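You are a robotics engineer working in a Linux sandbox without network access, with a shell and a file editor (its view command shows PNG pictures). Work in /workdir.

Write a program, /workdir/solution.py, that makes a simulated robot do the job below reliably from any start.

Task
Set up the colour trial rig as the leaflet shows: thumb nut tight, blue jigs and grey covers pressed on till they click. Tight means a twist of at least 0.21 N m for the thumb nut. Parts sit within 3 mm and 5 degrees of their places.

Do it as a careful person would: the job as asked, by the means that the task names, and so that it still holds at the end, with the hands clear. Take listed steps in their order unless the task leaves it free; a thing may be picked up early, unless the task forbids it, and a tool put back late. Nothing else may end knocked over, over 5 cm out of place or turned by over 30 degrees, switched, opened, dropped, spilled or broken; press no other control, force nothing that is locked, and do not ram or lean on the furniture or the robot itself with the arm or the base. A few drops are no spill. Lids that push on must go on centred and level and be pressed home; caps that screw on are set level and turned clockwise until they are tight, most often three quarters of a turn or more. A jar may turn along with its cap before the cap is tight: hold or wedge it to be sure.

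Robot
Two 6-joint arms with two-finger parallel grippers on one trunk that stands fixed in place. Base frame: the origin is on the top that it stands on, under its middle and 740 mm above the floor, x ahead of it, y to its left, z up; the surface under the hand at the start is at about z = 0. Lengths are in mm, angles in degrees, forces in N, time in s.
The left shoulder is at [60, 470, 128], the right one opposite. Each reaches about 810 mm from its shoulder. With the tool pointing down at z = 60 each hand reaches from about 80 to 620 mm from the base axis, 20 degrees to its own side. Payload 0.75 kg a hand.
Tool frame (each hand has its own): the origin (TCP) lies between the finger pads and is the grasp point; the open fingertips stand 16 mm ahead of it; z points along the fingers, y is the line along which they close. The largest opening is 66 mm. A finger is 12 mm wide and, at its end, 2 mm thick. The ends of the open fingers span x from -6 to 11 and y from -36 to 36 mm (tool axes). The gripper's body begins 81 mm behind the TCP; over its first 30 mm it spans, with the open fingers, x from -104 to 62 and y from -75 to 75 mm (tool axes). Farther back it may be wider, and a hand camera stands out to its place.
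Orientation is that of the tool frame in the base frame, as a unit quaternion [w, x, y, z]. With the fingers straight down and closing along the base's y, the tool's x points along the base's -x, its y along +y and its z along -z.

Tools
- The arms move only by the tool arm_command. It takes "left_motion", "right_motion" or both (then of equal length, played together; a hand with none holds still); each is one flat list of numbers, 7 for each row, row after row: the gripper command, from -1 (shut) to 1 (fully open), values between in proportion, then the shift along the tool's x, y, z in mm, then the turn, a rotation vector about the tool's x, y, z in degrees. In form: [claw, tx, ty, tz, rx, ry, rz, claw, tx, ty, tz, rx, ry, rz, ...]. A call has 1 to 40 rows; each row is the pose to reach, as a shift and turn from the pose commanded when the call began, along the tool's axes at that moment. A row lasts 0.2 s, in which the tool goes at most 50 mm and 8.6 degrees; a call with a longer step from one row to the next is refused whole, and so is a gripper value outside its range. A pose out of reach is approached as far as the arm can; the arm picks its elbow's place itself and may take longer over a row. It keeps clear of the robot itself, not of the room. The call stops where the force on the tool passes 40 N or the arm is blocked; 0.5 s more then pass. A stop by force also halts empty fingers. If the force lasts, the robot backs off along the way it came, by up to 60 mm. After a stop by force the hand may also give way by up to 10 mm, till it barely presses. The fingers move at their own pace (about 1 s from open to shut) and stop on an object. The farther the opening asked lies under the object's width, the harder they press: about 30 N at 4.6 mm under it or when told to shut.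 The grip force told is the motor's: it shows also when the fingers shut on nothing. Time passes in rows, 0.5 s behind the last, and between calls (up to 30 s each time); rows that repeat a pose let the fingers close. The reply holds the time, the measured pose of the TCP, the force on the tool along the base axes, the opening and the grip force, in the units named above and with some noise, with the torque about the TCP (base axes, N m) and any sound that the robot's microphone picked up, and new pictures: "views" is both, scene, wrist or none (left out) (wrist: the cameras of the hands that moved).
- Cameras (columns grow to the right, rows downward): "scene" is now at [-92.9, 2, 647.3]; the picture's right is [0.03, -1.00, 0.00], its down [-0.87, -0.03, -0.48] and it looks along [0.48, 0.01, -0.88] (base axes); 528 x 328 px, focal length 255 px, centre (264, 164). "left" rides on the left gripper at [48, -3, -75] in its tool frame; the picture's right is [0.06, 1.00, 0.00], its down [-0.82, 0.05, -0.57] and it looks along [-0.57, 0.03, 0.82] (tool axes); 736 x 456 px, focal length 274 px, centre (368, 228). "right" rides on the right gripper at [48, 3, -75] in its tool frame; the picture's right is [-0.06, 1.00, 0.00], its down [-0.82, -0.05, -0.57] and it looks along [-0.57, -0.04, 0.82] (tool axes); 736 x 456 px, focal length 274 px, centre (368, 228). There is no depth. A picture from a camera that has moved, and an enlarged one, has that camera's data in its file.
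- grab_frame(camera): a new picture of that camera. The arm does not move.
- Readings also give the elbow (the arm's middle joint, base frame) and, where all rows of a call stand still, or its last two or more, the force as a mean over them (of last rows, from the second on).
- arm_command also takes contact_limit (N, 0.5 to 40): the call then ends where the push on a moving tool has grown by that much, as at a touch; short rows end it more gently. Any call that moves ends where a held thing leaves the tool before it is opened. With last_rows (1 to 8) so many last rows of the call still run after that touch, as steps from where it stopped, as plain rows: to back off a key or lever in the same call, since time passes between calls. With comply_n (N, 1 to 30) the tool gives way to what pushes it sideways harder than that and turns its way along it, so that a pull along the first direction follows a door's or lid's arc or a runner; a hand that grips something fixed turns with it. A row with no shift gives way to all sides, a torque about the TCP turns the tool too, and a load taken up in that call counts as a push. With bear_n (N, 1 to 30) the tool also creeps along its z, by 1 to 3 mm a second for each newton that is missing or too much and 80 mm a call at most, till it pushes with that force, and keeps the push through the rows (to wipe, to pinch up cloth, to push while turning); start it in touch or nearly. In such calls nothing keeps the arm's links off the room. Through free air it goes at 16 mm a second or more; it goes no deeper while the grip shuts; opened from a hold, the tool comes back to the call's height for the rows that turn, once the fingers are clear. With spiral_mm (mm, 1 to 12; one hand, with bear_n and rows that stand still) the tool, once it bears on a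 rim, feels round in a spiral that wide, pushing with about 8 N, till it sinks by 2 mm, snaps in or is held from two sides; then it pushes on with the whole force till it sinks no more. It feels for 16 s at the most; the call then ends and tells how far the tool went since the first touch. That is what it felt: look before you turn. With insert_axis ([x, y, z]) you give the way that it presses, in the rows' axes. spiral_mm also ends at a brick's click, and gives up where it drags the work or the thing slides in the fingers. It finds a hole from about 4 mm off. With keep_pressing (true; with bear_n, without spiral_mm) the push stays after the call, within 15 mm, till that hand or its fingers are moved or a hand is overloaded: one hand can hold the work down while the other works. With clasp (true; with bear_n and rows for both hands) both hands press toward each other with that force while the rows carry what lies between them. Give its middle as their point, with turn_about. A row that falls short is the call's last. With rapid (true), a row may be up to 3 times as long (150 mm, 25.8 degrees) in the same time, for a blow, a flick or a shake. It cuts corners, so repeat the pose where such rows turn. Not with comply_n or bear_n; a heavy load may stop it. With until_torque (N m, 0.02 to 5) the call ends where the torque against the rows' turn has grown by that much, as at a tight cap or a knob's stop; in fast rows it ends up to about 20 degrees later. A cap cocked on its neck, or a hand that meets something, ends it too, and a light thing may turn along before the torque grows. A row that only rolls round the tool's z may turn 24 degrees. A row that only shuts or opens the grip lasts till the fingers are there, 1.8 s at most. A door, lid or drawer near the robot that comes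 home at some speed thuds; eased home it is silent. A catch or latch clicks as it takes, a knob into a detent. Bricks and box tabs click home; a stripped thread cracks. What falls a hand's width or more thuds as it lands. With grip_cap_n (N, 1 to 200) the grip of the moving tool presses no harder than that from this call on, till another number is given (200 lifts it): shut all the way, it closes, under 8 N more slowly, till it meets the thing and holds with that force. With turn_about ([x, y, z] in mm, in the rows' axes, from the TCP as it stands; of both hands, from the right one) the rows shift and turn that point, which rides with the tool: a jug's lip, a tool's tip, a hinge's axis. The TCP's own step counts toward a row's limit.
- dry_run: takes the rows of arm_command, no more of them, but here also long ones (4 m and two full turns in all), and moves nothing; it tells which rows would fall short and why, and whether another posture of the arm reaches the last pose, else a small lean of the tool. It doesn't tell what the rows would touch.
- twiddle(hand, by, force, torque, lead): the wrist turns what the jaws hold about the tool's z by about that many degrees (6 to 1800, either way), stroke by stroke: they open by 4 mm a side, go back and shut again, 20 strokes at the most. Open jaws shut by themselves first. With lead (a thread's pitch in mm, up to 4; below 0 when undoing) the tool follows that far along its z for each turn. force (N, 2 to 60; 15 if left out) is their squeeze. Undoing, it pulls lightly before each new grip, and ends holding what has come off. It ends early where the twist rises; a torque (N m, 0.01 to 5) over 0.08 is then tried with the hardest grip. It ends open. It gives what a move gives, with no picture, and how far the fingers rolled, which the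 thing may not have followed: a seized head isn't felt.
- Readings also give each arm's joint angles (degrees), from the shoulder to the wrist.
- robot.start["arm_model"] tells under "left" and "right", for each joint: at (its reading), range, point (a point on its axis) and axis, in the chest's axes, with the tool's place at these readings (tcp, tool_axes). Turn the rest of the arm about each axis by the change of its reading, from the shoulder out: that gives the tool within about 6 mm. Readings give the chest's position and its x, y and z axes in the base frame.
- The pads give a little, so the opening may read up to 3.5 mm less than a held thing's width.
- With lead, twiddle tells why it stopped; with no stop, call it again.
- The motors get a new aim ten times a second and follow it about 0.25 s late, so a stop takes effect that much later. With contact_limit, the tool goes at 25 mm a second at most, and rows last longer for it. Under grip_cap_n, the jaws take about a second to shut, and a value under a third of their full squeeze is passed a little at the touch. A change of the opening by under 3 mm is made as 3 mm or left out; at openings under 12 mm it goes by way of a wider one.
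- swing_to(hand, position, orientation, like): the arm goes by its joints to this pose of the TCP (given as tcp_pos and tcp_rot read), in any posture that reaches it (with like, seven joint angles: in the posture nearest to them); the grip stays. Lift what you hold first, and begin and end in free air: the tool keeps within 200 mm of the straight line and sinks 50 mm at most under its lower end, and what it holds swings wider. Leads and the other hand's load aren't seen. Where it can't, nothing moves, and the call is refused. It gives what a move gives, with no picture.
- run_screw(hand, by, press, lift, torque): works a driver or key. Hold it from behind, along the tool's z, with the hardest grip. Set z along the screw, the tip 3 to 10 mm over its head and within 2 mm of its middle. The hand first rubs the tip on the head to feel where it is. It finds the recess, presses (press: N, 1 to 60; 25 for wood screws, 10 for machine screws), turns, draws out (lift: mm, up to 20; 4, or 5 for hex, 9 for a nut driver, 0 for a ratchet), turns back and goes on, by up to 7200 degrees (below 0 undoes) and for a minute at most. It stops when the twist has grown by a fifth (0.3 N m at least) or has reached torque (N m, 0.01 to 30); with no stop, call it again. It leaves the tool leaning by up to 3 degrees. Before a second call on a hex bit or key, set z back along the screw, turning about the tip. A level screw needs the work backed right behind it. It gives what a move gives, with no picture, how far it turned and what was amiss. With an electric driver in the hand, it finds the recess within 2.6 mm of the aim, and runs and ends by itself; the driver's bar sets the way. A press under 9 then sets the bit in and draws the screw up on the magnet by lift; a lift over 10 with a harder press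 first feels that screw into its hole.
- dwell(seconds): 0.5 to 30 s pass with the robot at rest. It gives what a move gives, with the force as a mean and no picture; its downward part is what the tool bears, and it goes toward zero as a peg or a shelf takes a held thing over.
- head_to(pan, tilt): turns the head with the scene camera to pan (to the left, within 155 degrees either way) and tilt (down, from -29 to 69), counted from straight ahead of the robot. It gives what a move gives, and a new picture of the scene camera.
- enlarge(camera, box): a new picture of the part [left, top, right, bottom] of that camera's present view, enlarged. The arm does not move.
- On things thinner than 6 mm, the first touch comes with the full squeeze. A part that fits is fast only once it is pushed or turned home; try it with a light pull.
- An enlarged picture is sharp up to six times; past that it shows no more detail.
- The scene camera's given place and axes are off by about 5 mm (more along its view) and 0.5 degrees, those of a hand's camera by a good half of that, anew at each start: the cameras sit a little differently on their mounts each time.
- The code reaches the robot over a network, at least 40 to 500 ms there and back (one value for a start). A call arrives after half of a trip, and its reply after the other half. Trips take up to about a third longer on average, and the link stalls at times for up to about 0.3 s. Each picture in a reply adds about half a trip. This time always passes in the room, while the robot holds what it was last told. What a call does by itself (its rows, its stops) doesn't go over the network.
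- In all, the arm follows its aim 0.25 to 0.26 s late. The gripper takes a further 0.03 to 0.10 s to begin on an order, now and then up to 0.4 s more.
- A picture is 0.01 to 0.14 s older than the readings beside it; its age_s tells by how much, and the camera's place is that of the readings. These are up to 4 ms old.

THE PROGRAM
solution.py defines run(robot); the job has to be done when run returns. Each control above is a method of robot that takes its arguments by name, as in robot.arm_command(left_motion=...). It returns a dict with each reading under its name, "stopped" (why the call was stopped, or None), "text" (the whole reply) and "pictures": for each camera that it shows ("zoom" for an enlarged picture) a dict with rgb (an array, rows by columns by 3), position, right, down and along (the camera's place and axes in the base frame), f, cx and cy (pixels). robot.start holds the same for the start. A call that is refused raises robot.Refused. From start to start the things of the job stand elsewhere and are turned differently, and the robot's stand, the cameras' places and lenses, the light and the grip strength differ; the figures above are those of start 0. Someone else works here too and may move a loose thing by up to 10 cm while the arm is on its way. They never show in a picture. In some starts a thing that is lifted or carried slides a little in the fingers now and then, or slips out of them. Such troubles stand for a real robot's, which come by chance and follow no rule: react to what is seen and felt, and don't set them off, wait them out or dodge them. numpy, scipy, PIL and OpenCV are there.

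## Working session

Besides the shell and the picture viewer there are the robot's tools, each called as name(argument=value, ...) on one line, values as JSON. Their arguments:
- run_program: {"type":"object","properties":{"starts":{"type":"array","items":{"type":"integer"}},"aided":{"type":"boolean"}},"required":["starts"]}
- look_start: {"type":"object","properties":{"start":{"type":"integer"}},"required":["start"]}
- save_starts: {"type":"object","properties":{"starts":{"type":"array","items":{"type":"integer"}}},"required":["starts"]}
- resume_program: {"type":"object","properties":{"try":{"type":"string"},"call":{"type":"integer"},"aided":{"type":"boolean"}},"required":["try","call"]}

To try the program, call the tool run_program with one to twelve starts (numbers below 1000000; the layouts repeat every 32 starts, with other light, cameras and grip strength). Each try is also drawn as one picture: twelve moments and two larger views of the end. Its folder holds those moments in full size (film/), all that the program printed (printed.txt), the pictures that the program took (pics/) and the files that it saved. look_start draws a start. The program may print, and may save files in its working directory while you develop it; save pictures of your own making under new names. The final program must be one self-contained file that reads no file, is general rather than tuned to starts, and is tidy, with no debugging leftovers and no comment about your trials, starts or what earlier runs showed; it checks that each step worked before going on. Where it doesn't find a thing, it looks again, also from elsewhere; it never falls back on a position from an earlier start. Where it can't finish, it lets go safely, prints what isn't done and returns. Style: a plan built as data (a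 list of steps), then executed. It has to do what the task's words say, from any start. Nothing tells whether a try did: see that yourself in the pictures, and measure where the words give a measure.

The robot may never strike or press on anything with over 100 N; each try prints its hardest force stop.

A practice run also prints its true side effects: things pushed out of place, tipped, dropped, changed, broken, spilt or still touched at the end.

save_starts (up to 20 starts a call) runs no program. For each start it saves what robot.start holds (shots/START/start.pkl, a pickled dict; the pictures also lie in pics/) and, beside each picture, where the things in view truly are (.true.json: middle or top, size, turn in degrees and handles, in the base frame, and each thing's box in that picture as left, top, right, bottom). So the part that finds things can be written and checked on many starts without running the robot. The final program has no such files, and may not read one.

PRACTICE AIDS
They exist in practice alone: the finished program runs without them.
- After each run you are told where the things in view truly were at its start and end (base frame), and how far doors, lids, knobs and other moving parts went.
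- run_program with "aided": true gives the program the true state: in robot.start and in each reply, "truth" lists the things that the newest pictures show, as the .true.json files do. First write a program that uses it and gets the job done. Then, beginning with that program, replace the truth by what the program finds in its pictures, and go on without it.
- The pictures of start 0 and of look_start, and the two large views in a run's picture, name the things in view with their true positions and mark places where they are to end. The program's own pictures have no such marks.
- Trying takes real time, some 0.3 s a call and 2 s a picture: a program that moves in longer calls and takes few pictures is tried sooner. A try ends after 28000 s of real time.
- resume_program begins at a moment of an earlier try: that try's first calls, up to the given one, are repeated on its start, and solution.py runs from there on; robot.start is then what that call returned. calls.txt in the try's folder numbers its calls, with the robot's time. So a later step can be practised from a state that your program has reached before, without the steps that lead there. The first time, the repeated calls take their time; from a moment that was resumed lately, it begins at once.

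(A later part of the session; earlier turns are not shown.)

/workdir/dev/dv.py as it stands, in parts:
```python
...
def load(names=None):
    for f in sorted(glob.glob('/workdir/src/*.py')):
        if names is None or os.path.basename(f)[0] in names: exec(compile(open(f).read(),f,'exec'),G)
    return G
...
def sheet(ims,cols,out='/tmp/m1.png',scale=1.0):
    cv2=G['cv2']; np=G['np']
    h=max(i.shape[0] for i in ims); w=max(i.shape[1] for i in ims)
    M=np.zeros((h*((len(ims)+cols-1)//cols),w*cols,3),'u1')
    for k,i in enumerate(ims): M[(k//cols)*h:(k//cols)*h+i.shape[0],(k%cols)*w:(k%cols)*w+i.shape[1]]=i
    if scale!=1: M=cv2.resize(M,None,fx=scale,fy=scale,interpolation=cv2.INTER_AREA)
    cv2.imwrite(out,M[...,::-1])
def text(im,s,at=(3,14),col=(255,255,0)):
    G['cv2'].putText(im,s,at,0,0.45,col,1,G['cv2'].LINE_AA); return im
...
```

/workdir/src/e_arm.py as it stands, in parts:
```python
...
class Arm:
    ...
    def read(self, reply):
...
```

```bash
cd /workdir && cat src/d_vision.py src/e_arm.py
```

```text
# --------------------------------------------------------------------------
# Pictures, and fitting shapes to their edges
# --------------------------------------------------------------------------


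def camera_pose(picture):
    axes = np.c_[picture["right"], picture["down"], picture["along"]]
    return pose(Rotation.from_matrix(axes).as_matrix(), picture["position"])


class View:
    """A picture with the pose T of its camera; screens are (shape, pose) pairs that hide things."""

    def __init__(self, picture, T):
        self.rgb = np.ascontiguousarray(picture["rgb"][..., :3])
        self.f, self.c = float(picture["f"]), np.array([picture["cx"], picture["cy"]], float)
        self.size = np.array(self.rgb.shape[1::-1])
        self.T = T
        self.blocked = np.zeros(self.rgb.shape[:2], bool)
        self.screens = []
        self.smooth = cv2.GaussianBlur(self.rgb.astype(np.float32), (0, 0), 0.8)
        self.level = cv2.GaussianBlur(self.smooth.mean(2), (0, 0), 6) + 20

    @property
    def eye(self):
        return self.T[:3, 3]

    def project(self, points):
        q = (np.asarray(points, float) - self.eye) @ self.T[:3, :3]
        return self.c + self.f * q[..., :2] / np.maximum(q[..., 2:], 1.0)

    def depth(self, points):
        return (np.asarray(points, float) - self.eye) @ self.T[:3, 2]

    def rays(self, pixels):
        d = (np.asarray(pixels, float) - self.c) / self.f
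        return unit(np.concatenate([d, np.ones_like(d[..., :1])], -1) @ self.T[:3, :3].T)

    def on_level(self, pixels, z):
        d = self.rays(pixels)
        return self.eye + d * ((z - self.eye[2]) / np.minimum(d[..., 2:], -1e-3))

    def shows(self, pixels, border=2):
        ok = np.all((pixels > border) & (pixels < self.size - border), -1)
        i = np.clip(pixels, 0, self.size - 1).astype(int)
        return ok & ~self.blocked[i[..., 1], i[..., 0]]

    def sample(self, image, pixels):
        p = np.asarray(pixels, np.float32) - 0.5
        grid = p.reshape(-1, p.shape[-2], 2) if p.ndim > 2 else p[None]
        out = cv2.remap(image, grid, None, cv2.INTER_LINEAR, borderMode=cv2.BORDER_REPLICATE)
        return out.reshape(p.shape[:-1] + image.shape[2:])


def colour_of(rgb):
    """Logarithmic brightness, red over green and blue over green."""
    r, g, b = cv2.split(np.log(cv2.GaussianBlur(rgb.astype(np.float32), (0, 0), 0.8) + 14))
    return cv2.merge([(r + g + b) / 3, r - g, b - g])


def outline(shape, T, view, spacing, others=()):
    """Points of the shape's visible edges (its own frame), their normals in the picture,
    and the materials on their inner and outer sides."""
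    eye = apply(inv(T), view.eye)
    loops = []
    for solid in shape.solids:
        world = apply(T, solid.points)
        if view.depth(world).min() > 8:
            order = cv2.convexHull(view.project(world).astype(np.float32), returnPoints=False)[:, 0]
            loops.append((solid.points[np.r_[order, order[0]]], solid))
    loops += [(curve, None) for curve in shape.curves if view.depth(apply(T, curve)).min() > 8]
    points, normals, owners = [], [], []
    for line, solid in loops:
        uv = view.project(apply(T, line))
        run = np.r_[0, np.cumsum(np.linalg.norm(np.diff(uv, axis=0), axis=1))]
        at = np.arange(spacing / 2, min(run[-1], 4000), spacing)
        k = np.clip(np.searchsorted(run, at) - 1, 0, len(line) - 2)
        part = ((at - run[k]) / np.maximum(run[k + 1] - run[k], 1e-9))[:, None]
        along = unit(uv[k + 1] - uv[k])
        points.append(line[k] * (1 - part) + line[k + 1] * part)
        normals.append(np.c_[along[:, 1], -along[:, 0]])
        owners += [solid.tag if solid else "curve"] * len(at)
    if not owners:
        return np.zeros((0, 3)), np.zeros((0, 2)), np.zeros(0, str), np.zeros(0, str)
    points, normals, owners = np.vstack(points), np.vstack(normals), np.array(owners)
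    uv = view.project(apply(T, points))
    keep = view.shows(uv)
    points, normals, owners, uv = points[keep], normals[keep], owners[keep], uv[keep]
    distance = np.linalg.norm(points - eye, axis=1)
    beside = view.rays(uv + normals * (0.25 * view.f / distance)[:, None])
    reach, met = shape.entry(T, view.eye, beside)
    behind = np.where(np.isfinite(reach), np.array([s.tag for s in shape.solids] + [""])[met], "")
    seam = (reach < distance + 1.5) & (behind == owners)
    keep = (reach > distance - 1.5) & ~seam
    for other, place in list(others) + view.screens:
        keep &= other.entry(place, view.eye, beside)[0] > distance - 1.5
    return points[keep], normals[keep], owners[keep], behind[keep]


CONTRAST = np.array([[1 / 3, 2, 0], [1 / 3, -2, -2], [1 / 3, 0, 2]], np.float32)


def edge_profiles(view, uv, normals, reach):
    """The colour step at each pixel along the normals, from -reach to reach."""
    steps = np.arange(-reach - 1, reach + 2)
    pixels = uv[:, None] + steps[None, :, None] * normals[:, None]
    colours = view.sample(view.smooth, pixels) @ CONTRAST
    clear = view.shows(pixels, 1)
    gain = (clear[:, 2:] & clear[:, :-2]) / view.sample(view.level, pixels[:, 1:-1])
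    return (colours[:, 2:] - colours[:, :-2]) * gain[..., None]


def nearest_edges(strength, spread):
    """For each profile the offset and strength of its likeliest edge."""
    reach = strength.shape[1] // 2
    offsets = np.arange(1 - reach, reach)
    left, mid, right = strength[:, :-2], strength[:, 1:-1], strength[:, 2:]
    merit = np.where((mid >= left) & (mid > right), mid / (mid + 0.25), 0) * np.exp(-0.5 * (offsets / spread) ** 2)
    k = merit.argmax(1)
    rows = np.arange(len(k))
    a, b, c = left[rows, k], mid[rows, k], right[rows, k]
    fine = np.clip(0.5 * (a - c) / np.minimum(a - 2 * b + c, -1e-6), -0.5, 0.5)
    return offsets[k] + fine, np.where(merit[rows, k] > 0, b, 0)


def pixel_jacobian(view, world, normals, frame):
    """How far edge points move along their normals for a twist (mm, degrees) given in a frame."""
    q = (world - view.eye) @ view.T[:3, :3]
    g = np.c_[normals, -(normals * q[:, :2]).sum(1) / q[:, 2]] * (view.f / q[:, 2:])
    g = g @ view.T[:3, :3].T @ frame[:3, :3]
    return np.c_[g, np.radians(np.cross(apply(inv(frame), world), g))]


class Fit:
    """A pose found in pictures: support is the share of its outline that lies on edges."""

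    def __init__(self, T, support, count, information):
        self.T, self.support, self.count, self.information = T, support, count, information


def fit(shape, start, views, sigma, reaches=(10, 6, 4, 3, 3), prior=None, others=(), spacing=4.0):
    """Refines a pose. sigma bounds the twist, in the shape's own frame, away from the prior pose."""
    prior = start if prior is None else prior
    stiffness = np.diag(1 / np.square(np.maximum(sigma, 1e-3)))
    T, information, hits = start, np.zeros((6, 6)), np.zeros(0)
    for reach in reaches:
        rows, gaps, weights = [], [], []
        for view in views:
            points, normals, inner, outer = outline(shape, T, view, spacing, others)
            if len(points) == 0:
                continue
            world = apply(T, points)
            steps = edge_profiles(view, view.project(world), normals, reach)
            gap, strength = nearest_edges(np.linalg.norm(steps, axis=2), 0.6 * reach)
            rows.append(pixel_jacobian(view, world, normals, T))
            gaps.append(gap)
            weights.append(np.clip((strength - 0.03) / 0.12, 0, 1))
        if not rows:
            return Fit(T, 0.0, 0, np.zeros((6, 6)))
        J, gap, weight = np.vstack(rows), np.concatenate(gaps), np.concatenate(weights)
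        away, step = to_twist(inv(prior) @ T), np.zeros(6)
        for scale in np.geomspace(0.6 * reach, max(0.15 * reach, 0.6), 6):
            w = weight / (1 + ((gap - J @ step) / scale) ** 2) ** 2
            information = J.T @ (J * w[:, None]) / 2
            step = np.linalg.solve(information + stiffness, J.T @ (w * gap) / 2 - stiffness @ away)
        T = T @ from_twist(step)
        hits = weight * (np.abs(gap - J @ step) < 1.3)
    return Fit(T, float(hits.mean()), len(hits), information)


def best_offset(shape, T, view, reach, others=()):
    """The shift in pixels that lays the shape's outline best on the picture's edges."""
    points, normals, _, _ = outline(shape, T, view, 5.0, others)
    if len(points) < 10:
        return np.zeros(2)
    uv = view.project(apply(T, points))
    steps = np.clip(np.linalg.norm(edge_profiles(view, uv, normals, int(1.5 * reach) + 1), axis=2), 0, 0.25)
    steps = ndimage.gaussian_filter1d(steps, 1.5, axis=1)
    grid = np.mgrid[-reach:reach + 1, -reach:reach + 1].reshape(2, -1).T
    k = np.rint(grid @ normals.T).astype(int) + steps.shape[1] // 2
    return grid[steps[np.arange(len(uv)), k].sum(1).argmax()].astype(float)


# --------------------------------------------------------------------------
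# The arms
# --------------------------------------------------------------------------

JOINT_LOW = np.array([-175, -104, 2, -175, -105, -175.0])
JOINT_HIGH = np.array([175, 70, 178, 175, 126, 175.0])
JOINT_STIFFNESS = np.array([43, 265, 227, 10.4, 37, 10.4])  # N m per radian
JOINT_PLAY = np.array([0.12, 1.05, 0.33, 0.11, 0.16, 0.14])  # half the dead band of friction, degrees
UPPER_ARM, FOREARM, WRIST_TO_TCP = (59.55, 0, 300), 300, 199.7
FULL_OPENING = 66.0


class Trouble(Exception):
    """A step did not go as meant."""


class Arm:
    """One arm: its kinematics, its calibration and moves that allow for its friction."""

    def __init__(self, robot, name):
        self.robot, self.name = robot, name
        self.side = 1 if name == "right" else -1
        self.shoulder = np.array([60.0, -470.0 * self.side, 128.0])
        self.offsets = np.zeros(6)
        self.read(robot.start)
        self.mount = inv(self.tool(self.joints)) @ camera_pose(robot.start["pictures"][name])
        self.given_mount = self.mount
        self.aim = self.joints.copy()
        self.slack = np.zeros(6)
        self.opening = FULL_OPENING
        self.calibrated = False

    # Kinematics

    def frames(self, q):
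        s = self.side
        waist = shift(*self.shoulder) @ rz(s * q[0])
        shoulder = waist @ ry(q[1])
        elbow = shoulder @ shift(*UPPER_ARM) @ ry(q[2])
        forearm = elbow @ shift(z=FOREARM) @ rz(s * q[3])
        wrist = forearm @ ry(q[4])
        return waist, shoulder, elbow, forearm, wrist, wrist @ rz(s * q[5]) @ shift(z=WRIST_TO_TCP)

    def tool(self, q):
        return self.frames(q)[-1]

    def jacobian(self, q):
        """The TCP's shift (mm) and turn (degrees), in base axes, for a degree of each joint."""
        frames, s = self.frames(q), self.side
        axes = np.array([F[:3, k] * sign for F, k, sign in zip(frames, (2, 1, 1, 2, 1, 2), (s, 1, 1, s, 1, s))])
        levers = frames[-1][:3, 3] - np.array([F[:3, 3] for F in frames])
        return np.vstack([np.radians(np.cross(axes, levers)).T, axes.T])

    def solve(self, T, margin=4.0):
        """The joint angles for a tool pose, or None where it is out of comfortable reach."""
        w = T[:3, 3] - T[:3, 2] * WRIST_TO_TCP - self.shoulder
        upper, crank = np.linalg.norm(UPPER_ARM), np.arctan2(UPPER_ARM[0], UPPER_ARM[2])
        cosine = (w @ w - upper ** 2 - FOREARM ** 2) / (2 * upper * FOREARM)
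        if abs(cosine) > np.cos(np.radians(3 * margin)) or np.hypot(w[0], w[1]) < 20 * margin:
            return None
        bend = np.arccos(cosine)
        lean = np.arctan2(np.hypot(w[0], w[1]), w[2]) - np.arctan2(FOREARM * np.sin(bend), upper + FOREARM * cosine)
        waist, lift, elbow = heading(w), np.degrees(lean - crank), np.degrees(bend + crank)
        M = (rz(waist) @ ry(lift + elbow))[:3, :3].T @ T[:3, :3]
        q = np.array([self.side * waist, lift, elbow, self.side * heading(M[:, 2]), angle_between(M[:, 2], UP),
                      self.side * heading((-M[2, 0], M[2, 1]))])
        inside = np.all((q > JOINT_LOW + margin) & (q < JOINT_HIGH - margin)) and q[4] > 4 * margin
        return q if inside else None

    # Readings

    def read(self, reply):
        name = self.name
        q = np.delete(reply[name + "_joint angles"], 2)
        w, x, y, z = reply[name + "_tcp_rot"]
        T, J = self.tool(q), self.jacobian(q) / np.array([0.12, 0.12, 0.12, 0.08, 0.08, 0.08])[:, None]
        turn = Rotation.from_quat([x, y, z, w]) * Rotation.from_matrix(T[:3, :3]).inv()
        gap = np.r_[(reply[name + "_tcp_pos"] - T[:3, 3]) / 0.12, turn.as_rotvec(degrees=True) / 0.08]
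        self.joints = q + np.linalg.solve(J.T @ J + np.eye(6) / 0.04 ** 2, J.T @ gap)
        self.width = reply[name + "_gripper_width"]
        self.squeeze = reply[name + "_grasp_force"]
        self.force = np.array(reply.get(name + "_mean force", reply[name + "_wrist_force"]))
        self.moment = np.array(reply[name + "_moment"])
        self.reply = reply

    @property
    def q(self):
        return self.joints + self.offsets

    @property
    def pose(self):
        return self.tool(self.q)

    # Motion

    def send(self, aims, opening=None, **options):
        """Plays a list of joint aims as rows. Returns whether they all ran."""
        self.opening = self.opening if opening is None else float(np.clip(opening, 0, FULL_OPENING))
        poses, last = [], self.aim
        for aim in aims:
            step = to_twist(inv(self.tool(last)) @ self.tool(aim))
            count = int(max(np.linalg.norm(step[:3]) / 46, np.linalg.norm(step[3:]) / 8.2)) + 1
            poses += list(np.linspace(last, aim, count + 1)[1:])
            last = aim
        views = options.pop("views", "none")
        for first in range(0, len(poses), 40):
            part, origin = poses[first:first + 40], inv(self.tool(self.aim))
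            rows = [[2 * self.opening / FULL_OPENING - 1, *to_twist(origin @ self.tool(q))] for q in part]
            self.read(self.robot.arm_command(**{self.name + "_motion": np.ravel(rows).tolist()}, **options,
                                             views=views if first + 40 >= len(poses) else "none"))
            if self.reply["stopped"] or "out of reach" in self.reply["text"]:
                self.aim = self.joints + self.slack
                return False
            self.aim = part[-1]
        return True

    def dead_band(self, q):
        """How far each joint's aim has to lead before it moves; the shoulder's grows with its load."""
        upper, fore = np.radians(q[1]), np.radians(q[1] + q[2])
        load = 0.66 * np.sin(upper) + 0.115 * np.cos(upper) + 0.355 * np.sin(fore)
        return JOINT_PLAY * [1, max(abs(load), 0.25), 1, 1, 1, 1]

    def follow(self, path, opening=None, free=True, push=(0, 0, 0), rest=1, **options):
        """Goes through true joint angles, aiming past each by the friction and by a wanted push."""
        trail, aims = [self.q] * 3 + list(path), []
        for q, earlier in zip(path, trail):
            lead = np.clip((q - earlier) / 0.04, -1, 1)
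            load = np.degrees(np.degrees(self.jacobian(q)[:3].T) @ push / 1000 / JOINT_STIFFNESS)
            aims.append(q - self.offsets + self.slack + self.dead_band(q) * lead + load)
        done = self.send(aims + aims[-1:] * rest, opening, **options)
        if done and free:
            far = np.abs(path[-1] - trail[0]).max() > 8
            self.slack += (path[-1] - self.q) * (np.abs(lead) == 1) * (0.9 if far else 0.6)
        return done

    def line(self, T, step=25.0):
        """Joint angles along the straight way to T, slowing down at the end."""
        start = self.pose
        twist = to_twist(inv(start) @ T)
        rows = max(np.linalg.norm(twist[:3]) / step, np.linalg.norm(twist[3:]) / 7)
        path = [self.solve(start @ from_twist(twist * share), 0.5) for share in eased(rows)]
        if any(q is None for q in path) or np.abs(np.diff([self.q] + path, axis=0)).max() > 40:
            raise Trouble("the %s arm cannot reach" % self.name)
        return path

    def glide(self, T, step=25.0, **options):
        return self.follow(self.line(T, step), **options)

    def sweep(self, stops, **options):
        """Goes by the joints through a list of postures."""
        path, last = [], self.q
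        for q in stops:
            along = [self.tool(p) for p in np.linspace(last, q, 9)]
            steps = np.array([to_twist(inv(a) @ b) for a, b in zip(along, along[1:])])
            rows = 8 * max(np.linalg.norm(steps[:, :3], axis=1).max() / 40, np.linalg.norm(steps[:, 3:], axis=1).max() / 7.5)
            path += [last + (q - last) * share for share in eased(rows)]
            last = q
        return self.follow(path, **options)

    def settle(self, T, tolerance=0.25, tries=4):
        """Corrects the last fractions of a millimetre by the readings."""
        for _ in range(tries):
            error = to_twist(inv(T) @ self.pose)
            if np.linalg.norm(error[:3]) < tolerance and np.linalg.norm(error[3:]) < tolerance:
                break
            self.glide(T)

    def set_opening(self, opening, **options):
        return self.send([self.aim] * 3, opening, **options)

    def picture(self):
        reply = self.robot.grab_frame(camera=self.name)
        return reply["pictures"][self.name]


def eased(rows):
    """Shares of a way of so many rows, with shorter steps at both ends."""
    if rows < 0.15:
        return np.ones(1)
    count = int(np.ceil(rows))
    steps = np.r_[[0.5] * (count > 1), np.ones(max(count - 1, 1)), 0.45, 0.12]
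    return np.cumsum(steps) / steps.sum()
```

```bash
cd /workdir && cat src/f_calibration.py dev/x_orbit.py dev/shapefit.py dev/dv.py dev/sv.py dev/build.py
```

```text
# --------------------------------------------------------------------------
# Hand cameras, and calibration of the arms by what they see
# --------------------------------------------------------------------------

GAZE = unit([-0.36, 0, 0.93])  # a line of sight in the tool's axes that the fingers leave free


def hand_view(arm, picture):
    """The picture of a hand camera, with the fingers masked."""
    view = View(picture, arm.pose @ arm.mount)
    mask = np.zeros(view.blocked.shape, np.uint8)
    for finger in finger_points(arm.width):
        edges = np.vstack([np.linspace(a, b, 8) for a in finger for b in finger])
        world = apply(arm.pose, edges)
        pixels = view.project(world[view.depth(world) > 15]).astype(np.int32)
        cv2.fillConvexPoly(mask, cv2.convexHull(pixels), 1)
    grow = int((4 if arm.calibrated else 12) * view.f / 274) * 2 + 1
    view.blocked = cv2.dilate(mask, np.ones((grow, grow), np.uint8)) > 0
    return view


def gazing(arm, target, distance, azimuth, tilt, roll):
    """The tool pose that looks at a point from a side, with the camera rolled about its line of sight."""
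    T = rz(azimuth) @ ry(tilt) @ rz(roll) @ DOWN @ swing(GAZE, UP)
    return shift(*(target - apply(T, arm.mount[:3, 3] + GAZE * distance))) @ T


def seek_landmark(shape, T, view, reach):
    """Finds a large shape although the camera may be turned by some degrees."""
    fits = []
    for roll in (0, -3.5, 3.5) if reach > 20 else (0,):
        guess = about(view.eye, from_twist(np.r_[0, 0, 0, view.T[:3, 2] * roll])) @ T
        middle = view.project(apply(guess, shape.centre))
        moved = middle + best_offset(shape, guess, view, reach)
        guess = about(view.eye, swing(view.rays(middle), view.rays(moved))) @ guess
        fits.append(fit(shape, guess, [view], [15, 15, 15, 5, 5, 5], (12, 10, 8, 6, 4, 3, 3)))
    return max(fits, key=lambda found: found.support)


class Sighting:
    """A thing's pose as a hand camera saw it."""

    def __init__(self, arm, joints, thing, view, found):
        self.arm, self.joints, self.thing = arm, joints, thing
        self.seen = inv(view.T) @ found.T
        spread = np.linalg.inv(found.information + np.eye(6) * 1e-4) + np.diag([0.3] * 3 + [0.1] * 3) ** 2
        self.whiten = np.linalg.cholesky(np.linalg.inv(spread)).T

    def misfit(self, offsets, mount, T):
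        return self.whiten @ to_twist(inv(self.arm.tool(self.joints + offsets) @ mount @ self.seen) @ T)


def adjust(arms, sightings):
    """Finds the joint offsets, the cameras' mounts and the landmarks' poses that explain the sightings."""
    things = list(dict.fromkeys(s.thing for s in sightings))
    sigma = np.r_[np.tile([1.5, 1, 1, 3, 3, 3, 2.2, 2.2, 2.2, 0.2, 0.2, 0.2], len(arms)),
                  np.tile([5, 5, 0.4, 0.08, 0.08, 1], len(things))]

    def unpack(x):
        per_arm, per_thing = x[:12 * len(arms)].reshape(-1, 2, 6), x[12 * len(arms):].reshape(-1, 6)
        return ({arm: (v[0], arm.given_mount @ from_twist(v[1])) for arm, v in zip(arms, per_arm)},
                {thing: thing.surveyed @ from_twist(v) for thing, v in zip(things, per_thing)})

    def misfits(x):
        settings, poses = unpack(x)
        return np.array([s.misfit(*settings[s.arm], poses[s.thing]) for s in sightings])

    x, weights = np.zeros(len(sigma)), np.ones(len(sightings))
    for turn in range(7):
        now = misfits(x)
        if turn < 3:
            J = np.array([(misfits(x + step) - now).ravel() / 0.01 for step in np.eye(len(x)) * 0.01]).T
        if turn > 0:
            weights = 1 / (1 + np.square(now).sum(1) / 25)
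        w = np.repeat(weights, 6)
        x -= np.linalg.solve(J.T @ (J * w[:, None]) + np.diag(sigma ** -2.0), J.T @ (w * now.ravel()) + x / sigma ** 2)
    settings, poses = unpack(x)
    for arm, (offsets, mount) in settings.items():
        arm.offsets, arm.mount = offsets, mount
    for thing, T in poses.items():
        thing.T = T
    return np.linalg.norm(misfits(x), axis=1)


import pickle,os,time
class Th: pass
def zoomed(arm,view,P,half):
    u,v=view.project(P); a=max(half*view.f/view.depth(P),62); b=a*456/736
    u=np.clip(u,a,736-a); v=np.clip(v,b,456-b)
    return arm.robot.enlarge(camera=arm.name,box=[int(u-a),int(v-b),int(u+a),int(v+b)])['pictures']['zoom']
def spread(Q,n):
    Q=np.array(Q); pick=[int(np.argmin(np.abs(Q-np.median(Q,0)).sum(1)))]
    W=np.array([2,2,1.5,1,1.3,.5])
    while len(pick)<min(n,len(Q)): pick.append(int(np.min([np.linalg.norm((Q-Q[k])*W,axis=1) for k in pick],0).argmax()))
    out=[pick.pop(0)]
    while pick: out.append(pick.pop(int(np.argmin([np.abs(Q[k]-Q[out[-1]]).max() for k in pick]))))
    return Q[out]
HP=np.vstack([corners((-104,62),(-75,75),(-81,-125)),corners((-6,11),(-36,36),(16,))])
def run(robot):
    np.set_printoptions(precision=2,suppress=True,linewidth=190)
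    arms=[Arm(robot,n) for n in('left','right')]; park=lambda a:a.solve(shift(200,-520*a.side,300)@DOWN)
    for a in arms: a.sweep([park(a)])
    rig=Th(); rig.T=rig.surveyed=shift(338,20,0); S=[]; out=[]
    def goto(a,q):
        up=lambda q:next(x for x in (a.solve(shift(0,0,h)@a.tool(q),1) for h in (90,60,30,0)) if x is not None)
        a.sweep([up(a.q),up(q),q],rest=3,views='wrist'); return a.reply['pictures'][a.name]
    for a in arms:
        Q=[]
        for az in range(0,360,30):
          for tilt in (10,25,40):
            for roll in range(0,360,45):
                T=gazing(a,apply(rig.T,[0,0,30]),250,az,tilt,roll); q=a.solve(T,8); P=apply(T,HP)
                if q is not None and P[:,2].min()>130 and P[:,0].max()<490 and abs(q[3])<80 and abs(q[5])<150: Q.append(q)
        for q in spread(Q,9):
            p=goto(a,q); v=hand_view(a,p); F=seek_landmark(BASE,rig.T,v,20 if a.calibrated else 46)
            out.append(dict(tag='cal',arm=a.name,joints=a.joints,pic=p,width=a.width))
            if F.support>0.65: S.append(Sighting(a,a.joints,rig,v,F)); m=adjust(arms,S); a.calibrated=sum(s.arm is a for s in S)>=3
            print(round(F.support,2),end=' ')
        print(len(Q),a.offsets,to_twist(inv(a.given_mount)@a.mount),m,to_twist(rig.T))
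        a.sweep([park(a)])
    L,R=arms
    for a,name,C,half in ((L,'wheel',(228,205,10),55),(L,'spindle',(138,262,38),70),(L,'shield',(435,223,5),130),(L,'nut',(212,21,8),30),(R,'cone',(350,-211,10),35),(R,'jig',(109,-179,10),85),(R,'cover',(308,-461,12),65),(R,'rack',(472,-236,10),130)):
        if a is R and name=='cone': L.sweep([park(L)])
        Q=[]; C=np.array(C,float)
        for az in range(0,360,30):
          for tilt in (5,30,55,68):
            for roll in range(0,360,45):
              for D in ((170,210,250) if half<100 else (260,)):
                T=gazing(a,C,D,az,tilt,roll); q=a.solve(T,6); P=apply(T,HP)
                if q is not None and P[:,2].min()>(95 if a is L else 45) and P[:,0].max()<500 and P[:,0].min()>60 and abs(q[3])<110 and abs(q[5])<160 and not (P[:,2].min()<100 and P[:,1].max()>-100 and a is R) and not (P[:,2].min()<200 and P[:,0].min()<170 and np.abs(P[:,1]).max()>360): Q.append(q); break
        for q in spread(Q,8 if name in('jig','cover') else 6 if half<100 else 4):
            p=goto(a,q); v=hand_view(a,p)
            out.append(dict(tag=name,arm=a.name,joints=a.joints,T=v.T,pic=p,zoom=zoomed(a,v,C,half),width=a.width,C=C,tool=a.pose))
    pickle.dump(out,open('log.pkl','wb'))
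import sys; sys.path.insert(0,'/workdir/dev')
from dv import *; globals().update(load('abd'))
def refine(mk,par,items,sigma,free=None,iters=4,reach=4,spacing=3.0,psig=3.0,verbose=True):
    """items: list of [T,[views]]; joint Gauss-Newton over shape parameters and poses."""
    names=list(free or par)
    for it in range(iters):
        S=mk(**par); S2=[mk(**{**par,n:par[n]+0.3}) for n in names]
        H=np.eye(len(names))/psig**2; g=np.zeros(len(names)); sup=[]
        for item in items:
            F=fit(S,item[0],item[1],sigma,(reach,3,3),spacing=spacing); item[0]=T=F.T; sup.append(F.support)
            Js=[];gs=[];ws=[]
            for v in item[1]:
                P,n,_,_=outline(S,T,v,spacing)
                if len(P)<5: continue
                W=apply(T,P); uv=v.project(W)
                gap,s=nearest_edges(np.linalg.norm(edge_profiles(v,uv,n,reach),axis=2),0.6*reach)
                w=np.clip((s-0.03)/0.12,0,1)/(1+(gap/(0.35*reach))**2)**2
                D=np.zeros((len(P),len(names)))
                for k,s2 in enumerate(S2):
                    P2,n2,_,_=outline(s2,T,v,1.0); u2=v.project(apply(T,P2))
                    d,j=cKDTree(np.c_[u2,n2*6]).query(np.c_[uv,n*6]); x=((u2[j]-uv)*n2[j]).sum(1)
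                    D[:,k]=np.where(d<2.5+0.5*v.f/np.linalg.norm(W-v.eye,axis=1),x,0)/0.3
                Js.append(np.c_[D,pixel_jacobian(v,W,n,T)]); gs.append(gap); ws.append(w)
            J=np.vstack(Js); gp=np.concatenate(gs); w=np.concatenate(ws); A=J.T@(J*w[:,None]); b=J.T@(w*gp); m=len(names)
            Ap=np.linalg.inv(A[m:,m:]+np.diag(1/np.square(np.maximum(sigma,1e-3))))
            H+=A[:m,:m]-A[:m,m:]@Ap@A[m:,:m]; g+=b[:m]-A[:m,m:]@Ap@b[m:]
        d=np.clip(np.linalg.solve(H,g)*1.3,-1.5,1.5)
        for k,n in enumerate(names): par[n]=round(float(par[n]+d[k]),2)
        if verbose: print(round(float(np.mean(sup)),3),{n:par[n] for n in names},flush=True)
    return par
import pickle,sys,glob,os,time
G={}
def load(names=None):
    for f in sorted(glob.glob('/workdir/src/*.py')):
        if names is None or os.path.basename(f)[0] in names: exec(compile(open(f).read(),f,'exec'),G)
    return G
def draw(view,shape,T,im=None,col=(0,255,0),k=1,others=()):
    cv2=G['cv2']; np=G['np']
    if im is None: im=cv2.resize(view.rgb,None,fx=k,fy=k,interpolation=cv2.INTER_CUBIC)
    P,n,a,b=G['outline'](shape,T,view,3.0/k,others)
    for u,v in view.project(G['apply'](T,P))*k: im[int(v),int(u)]=col
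    return im
def sheet(ims,cols,out='/tmp/m1.png',scale=1.0):
    cv2=G['cv2']; np=G['np']
    h=max(i.shape[0] for i in ims); w=max(i.shape[1] for i in ims)
    M=np.zeros((h*((len(ims)+cols-1)//cols),w*cols,3),'u1')
    for k,i in enumerate(ims): M[(k//cols)*h:(k//cols)*h+i.shape[0],(k%cols)*w:(k%cols)*w+i.shape[1]]=i
    if scale!=1: M=cv2.resize(M,None,fx=scale,fy=scale,interpolation=cv2.INTER_AREA)
    cv2.imwrite(out,M[...,::-1])
def text(im,s,at=(3,14),col=(255,255,0)):
    G['cv2'].putText(im,s,at,0,0.45,col,1,G['cv2'].LINE_AA); return im
def plot(series,w=520,h=300,title=''):
    """series: list of (x,y,colour,join)"""
    cv2=G['cv2']; np=G['np']; im=np.full((h,w,3),255,'u1')
    X=np.concatenate([s[0] for s in series]); Y=np.concatenate([s[1] for s in series]); x0,x1,y0,y1=X.min(),X.max(),Y.min(),Y.max()
    f=lambda x,y:(int(30+(x-x0)/(x1-x0+1e-9)*(w-40)),int(h-15-(y-y0)/(y1-y0+1e-9)*(h-35)))
    if y0<0<y1: cv2.line(im,f(x0,0),f(x1,0),(200,200,200))
    for x,y,c,j in series:
        P=[f(a,b) for a,b in zip(x,y)]
        for p in P: cv2.circle(im,p,2,c,-1)
        if j:
            for p,q in zip(P,P[1:]): cv2.line(im,p,q,c,1,cv2.LINE_AA)
    text(im,f'{title} x {x0:.2f}..{x1:.2f} y {y0:.2f}..{y1:.2f}',col=(0,0,0)); return im
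import sys; sys.path.insert(0,'/workdir/dev')
from dv import *; globals().update(load('abd'))
ZOOM=4
def stitched(overview, tiles):
    """One sharp picture from an overview and enlarged parts of it, in the overview's colours."""
    rgb = cv2.resize(overview["rgb"], None, fx=ZOOM, fy=ZOOM, interpolation=cv2.INTER_CUBIC)
    for (left, top, right, bottom), tile in tiles:
        coarse = overview["rgb"][top:bottom, left:right].astype(np.float32)
        small = cv2.resize(tile["rgb"], coarse.shape[1::-1], interpolation=cv2.INTER_AREA).astype(np.float32)
        ratio = (cv2.GaussianBlur(coarse, (0, 0), 9) + 8) / (cv2.GaussianBlur(small, (0, 0), 9) + 8)
        size = ((right - left) * ZOOM, (bottom - top) * ZOOM)
        sharp = (cv2.resize(tile["rgb"], size, interpolation=cv2.INTER_AREA) + 8.0) * cv2.resize(ratio, size) - 8
        rgb[top * ZOOM:bottom * ZOOM, left * ZOOM:right * ZOOM] = np.clip(sharp, 0, 255)
    return dict(overview, rgb=rgb, **{key: overview[key] * ZOOM for key in ("f", "cx", "cy")})
def survey_data(n):
    f=sorted(glob.glob(f'/workdir/runs/*_start{n}/survey.pkl'))[-1]; o=pickle.load(open(f,'rb'))
    boxes=[[132*i,41+82*j,132*i+132,41+82*j+82] for j in range(3) for i in range(4)]
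    T={}
    for e in [o['start'],o['head']]+o['tiles']:
        for t in e.get('truth') or []: T[(t['name'],*np.round(t['centre']))]=t
    return stitched(o['head']['pictures']['scene'],[(b,t['pictures']['zoom']) for b,t in zip(boxes,o['tiles'])]),list(T.values()),o
LAY=[0,1,2,3,4,5,6,7,8,9,10,11,13,14,16,17,21]
if __name__=='__main__':
    for k,n in enumerate((14,9)):
        p,T,o=survey_data(n); print(n,len(T),[(round(t['pictures']['zoom']['f']/p['f'],3),t['pictures']['zoom']['cx'],t['pictures']['zoom']['cy']) for t in o['tiles'][:5]],p['cx'],p['cy'])
        sheet([p['rgb'][100:1200,150:2000]],1,f'/tmp/m{k+1}.png',0.85)
import sys,glob,os
# build.py LETTERS [extra.py ...] -> solution.py
letters=sys.argv[1]
parts=[open(f).read() for f in sorted(glob.glob('/workdir/src/*.py')) if letters=='all' or os.path.basename(f)[0] in letters]
parts+=[open(f).read() for f in sys.argv[2:]]
s=''.join(p.rstrip('\n')+'\n\n\n' for p in parts).rstrip('\n')+'\n'
compile(s,'solution.py','exec'); open('/workdir/solution.py','w').write(s); print(len(s.split('\n')),'lines')
```

View /workdir/start0/pics/000_scene.png

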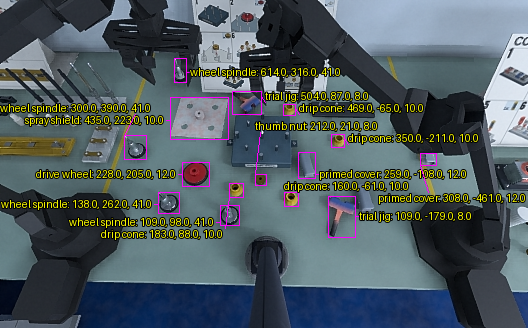

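```bash
cd /workdir && cat > dev/t1.py <<'E'
import sys; sys.path.insert(0,'/workdir/dev')
from dv import *; globals().update(load('abcd'))
L=pickle.load(open('runs/017_start0/log.pkl','rb'))
print([(e['tag'],e['arm']) for e in L])
ims=[text(e['zoom']['rgb'].copy(),e['tag']) for e in L if e['tag'] in('jig','cover')]
sheet(ims,4,'/tmp/m1.png',0.62)
import json
print(open('shots/0/pics/000_scene.true.json').read()[:2500] if os.path.exists('shots/0/pics/000_scene.true.json') else os.listdir('shots/0/pics'))
E
rm -f /tmp/m?.png; python3 dev/t1.py; ls runs/017_start0 runs/017_start0/film | head -50; ls pics | head
```

```text
[('cal', 'left'), ('cal', 'left'), ('cal', 'left'), ('cal', 'left'), ('cal', 'left'), ('cal', 'left'), ('cal', 'left'), ('cal', 'left'), ('cal', 'left'), ('cal', 'right'), ('cal', 'right'), ('cal', 'right'), ('cal', 'right'), ('cal', 'right'), ('cal', 'right'), ('cal', 'right'), ('cal', 'right'), ('cal', 'right'), ('wheel', 'left'), ('wheel', 'left'), ('wheel', 'left'), ('wheel', 'left'), ('wheel', 'left'), ('wheel', 'left'), ('spindle', 'left'), ('spindle', 'left'), ('spindle', 'left'), ('spindle', 'left'), ('spindle', 'left'), ('spindle', 'left'), ('shield', 'left'), ('shield', 'left'), ('shield', 'left'), ('shield', 'left'), ('nut', 'left'), ('nut', 'left'), ('nut', 'left'), ('nut', 'left'), ('nut', 'left'), ('nut', 'left'), ('cone', 'right'), ('cone', 'right'), ('cone', 'right'), ('cone', 'right'), ('cone', 'right'), ('cone', 'right'), ('jig', 'right'), ('jig', 'right'), ('jig', 'right'), ('jig', 'right'), ('jig', 'right'), ('jig', 'right'), ('jig', 'right'), ('jig', 'right'), ('cover', 'right'), ('cover', 'right'), ('cover', 'right'), ('cover', 'right'), ('cover', 'right'), ('cover', 'right'), ('cover', 'right'), ('cover', 'right'), ('rack', 'right'),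 ('rack', 'right'), ('rack', 'right'), ('rack', 'right')]
{"time_s": 0.0, "things": [{"name": "drive wheel", "centre": [228.0, 205.0, 12.0], "size": [71.0, 71.0, 24.0], "yaw": -20.0, "tilt": 0, "foot_top_z": [0.0, 24.0], "box": [182, 162, 209, 186]}, {"name": "spray shield", "centre": [435.0, 223.0, 10.0], "size": [160.0, 160.0, 19.0], "yaw": -2.0, "tilt": 0, "foot_top_z": [0.0, 19.0], "box": [170, 97, 228, 139]}, {"name": "wheel spindle", "centre": [300.0, 390.0, 41.0], "size": [48.0, 48.0, 81.0], "yaw": 118.0, "tilt": 0, "foot_top_z": [0.0, 81.0], "box": [124, 135, 146, 159]}, {"name": "drip cone", "centre": [469.0, -65.0, 10.0], "size": [38.0, 36.0, 20.0], "yaw": -49.0, "tilt": 0, "foot_top_z": [0.0, 20.0], "box": [283, 104, 295, 115]}, {"name": "wheel spindle", "centre": [138.0, 262.0, 41.0], "size": [48.0, 48.0, 81.0], "yaw": -170.0, "tilt": 0, "foot_top_z": [0.0, 81.0], "box": [158, 192, 179, 213]}, {"name": "drip cone", "centre": [160.0, -61.0, 10.0], "size": [38.0, 36.0, 20.0], "yaw": 20.0, "tilt": 0, "foot_top_z": [0.0, 20.0], "box": [284, 192, 298, 206]}, {"name": "wheel spindle", "centre": [109.0, 98.0, 41.0], "size": [48.0, 48.0, 81.0], "yaw": -74.0, "tilt": 0, "foot_top_z": [0.0, 81.0], "box": [220, 205, 239, 225]}, {"name": "drip cone", "centre": [350.0, -211.0, 10.0], "size": [38.0, 36.0, 20.0], "yaw": 166.0, "tilt": 0, "foot_top_z": [0.0, 20.0], "box": [331, 134, 344, 147]}, {"name": "wheel spindle", "centre": [614.0, 316.0, 41.0], "size": [48.0, 48.0, 81.0], "yaw": 70.0, "tilt": 0, "foot_top_z": [0.0, 81.0], "box": [174, 58, 186, 82]}, {"name": "drip cone", "centre": [183.0, 88.0, 10.0], "size": [38.0, 36.0, 20.0], "yaw": -50.0, "tilt": 0, "foot_top_z": [0.0, 20.0], "box": [229, 183, 243, 197]}, {"name": "thumb nut", "centre": [212.0, 21.0, 8.0], "size":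 [30.0, 29.0, 15.0], "yaw": 163.0, "tilt": 0, "foot_top_z": [0.0, 15.0], "box": [255, 174, 266, 185]}, {"name": "trial jig", "centre": [504.0, 87.0, 8.0], "size": [66.0, 20.0, 100.0], "yaw": -43.0, "tilt": 87, "foot_top_z": [-4.0, 21.0], "box": [232, 91, 261, 114]}, {"name": "primed cover", "centre": [259.0, -108.0, 12.0], "size": [72.0, 25.0, 31.0], "yaw": -170.0, "tilt": 90, "foot_top_z": [0.0, 25.0], "box": [298, 152, 315, 178]}, {"name": "trial jig", "centre": [513.0, -449.0, 8.0], "size": [66.0, 20.0, 100.0], "yaw": 133.0, "tilt": 87, "foot_top_z": [-4.0, 21.0]}, {"name": "primed cover", "centre": [308.0, -461.0, 12.0], "size": [72.0, 25.0, 31.0], "yaw": 0.0, "tilt": 90, "foot_top_z": [0.0, 25.0], "box": [420, 153, 436, 165]}, {"name": "trial
runs/017_start0:
calls.txt
film
film.png
log.pkl
pics
printed.txt
solution.py

runs/017_start0/film:
00_0s.png
01_23s.png
02_50s.png
03_72s.png
04_99s.png
05_130s.png
06_180s.png
07_221s.png
08_297s.png
09_354s.png
10_447s.png
11_518s.png
```

View /tmp/m1.png

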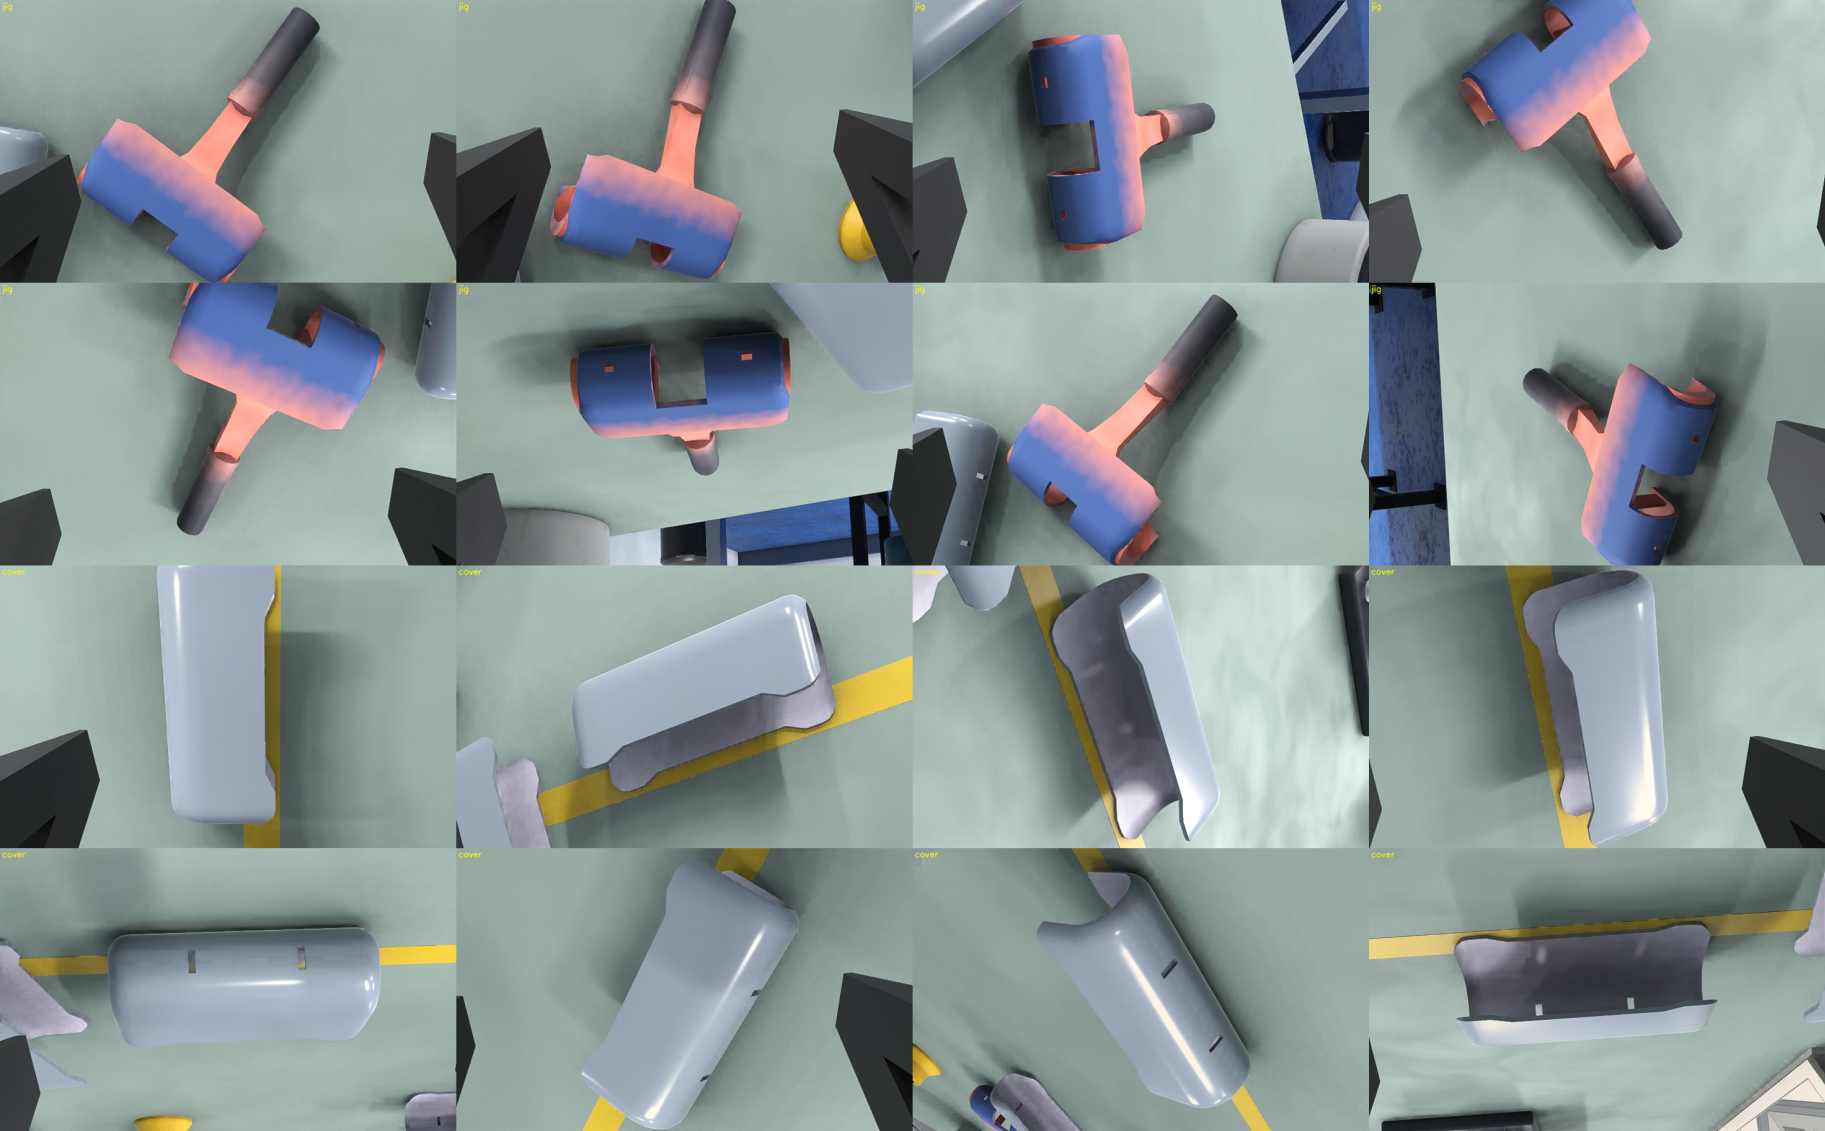

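```bash
cd /workdir && for r in 002_start1 003_start0 004_start0 005_start0 005_start3 006_start0 007_start0; do echo $r $(ls runs/$r/pics | grep png | wc -l) $(ls runs/$r); done; ls /tmp/*.png; cat dev/mont.py; ls runs/003_start0/pics runs/004_start0/pics | grep png | tr '\n' ' '
```

```text
002_start1 3 pics
003_start0 8 calls.txt film film.png pics printed.txt solution.py
004_start0 29 calls.txt film film.png pics printed.txt solution.py
005_start0 57 calls.txt film film.png log.pkl pics printed.txt solution.py
005_start3 57 calls.txt film film.png log.pkl pics printed.txt solution.py
006_start0 50 calls.txt film film.png log.pkl pics printed.txt solution.py
007_start0 20 calls.txt film film.png log.pkl pics printed.txt solution.py
/tmp/m1.png
import sys
from PIL import Image, ImageDraw
def mont(files,out,cols=2,rot=False,scale=1.0):
    ims=[Image.open(f).convert('RGB') for f in files]
    if rot: ims=[i.rotate(180) for i in ims]
    if scale!=1: ims=[i.resize((int(i.width*scale),int(i.height*scale)),Image.LANCZOS) for i in ims]
    w=max(i.width for i in ims); h=max(i.height for i in ims)
    rows=(len(ims)+cols-1)//cols
    M=Image.new('RGB',(w*cols,h*rows))
    d=ImageDraw.Draw(M)
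    for k,i in enumerate(ims):
        M.paste(i,((k%cols)*w,(k//cols)*h)); d.text(((k%cols)*w+3,(k//cols)*h+3),files[k].split('/')[-1],fill=(255,255,0))
    M.save(out)
if __name__=='__main__':
    import argparse
    a=argparse.ArgumentParser(); a.add_argument('files',nargs='+'); a.add_argument('-o',default='/tmp/m.png'); a.add_argument('-c',type=int,default=2); a.add_argument('-r',action='store_true'); a.add_argument('-s',type=float,default=1.0)
    a=a.parse_args(); mont(a.files,a.o,a.c,a.r,a.s)
000_left.png 000_right.png 000_scene.png 003_scene.png 004_zoom.png 005_scene.png 006_zoom.png 007_zoom.png 000_left.png 000_right.png 000_scene.png 003_scene.png 004_zoom.png 005_zoom.png 006_zoom.png 007_zoom.png 009_right.png 011_zoom.png 012_zoom.png 013_zoom.png 014_zoom.png 015_zoom.png 016_zoom.png 017_zoom.png 018_zoom.png 019_zoom.png 020_right.png 021_zoom.png 022_right.png 024_right.png 025_right.png 026_right.png 028_right.png 029_right.png 031_left.png 032_left.png 033_left.png 
```

```bash
cd /workdir && python3 dev/mont.py runs/004_start0/pics/01[1-9]_zoom.png -o /tmp/m2.png -c 3 -s 0.85
```

```text
(no output)
```

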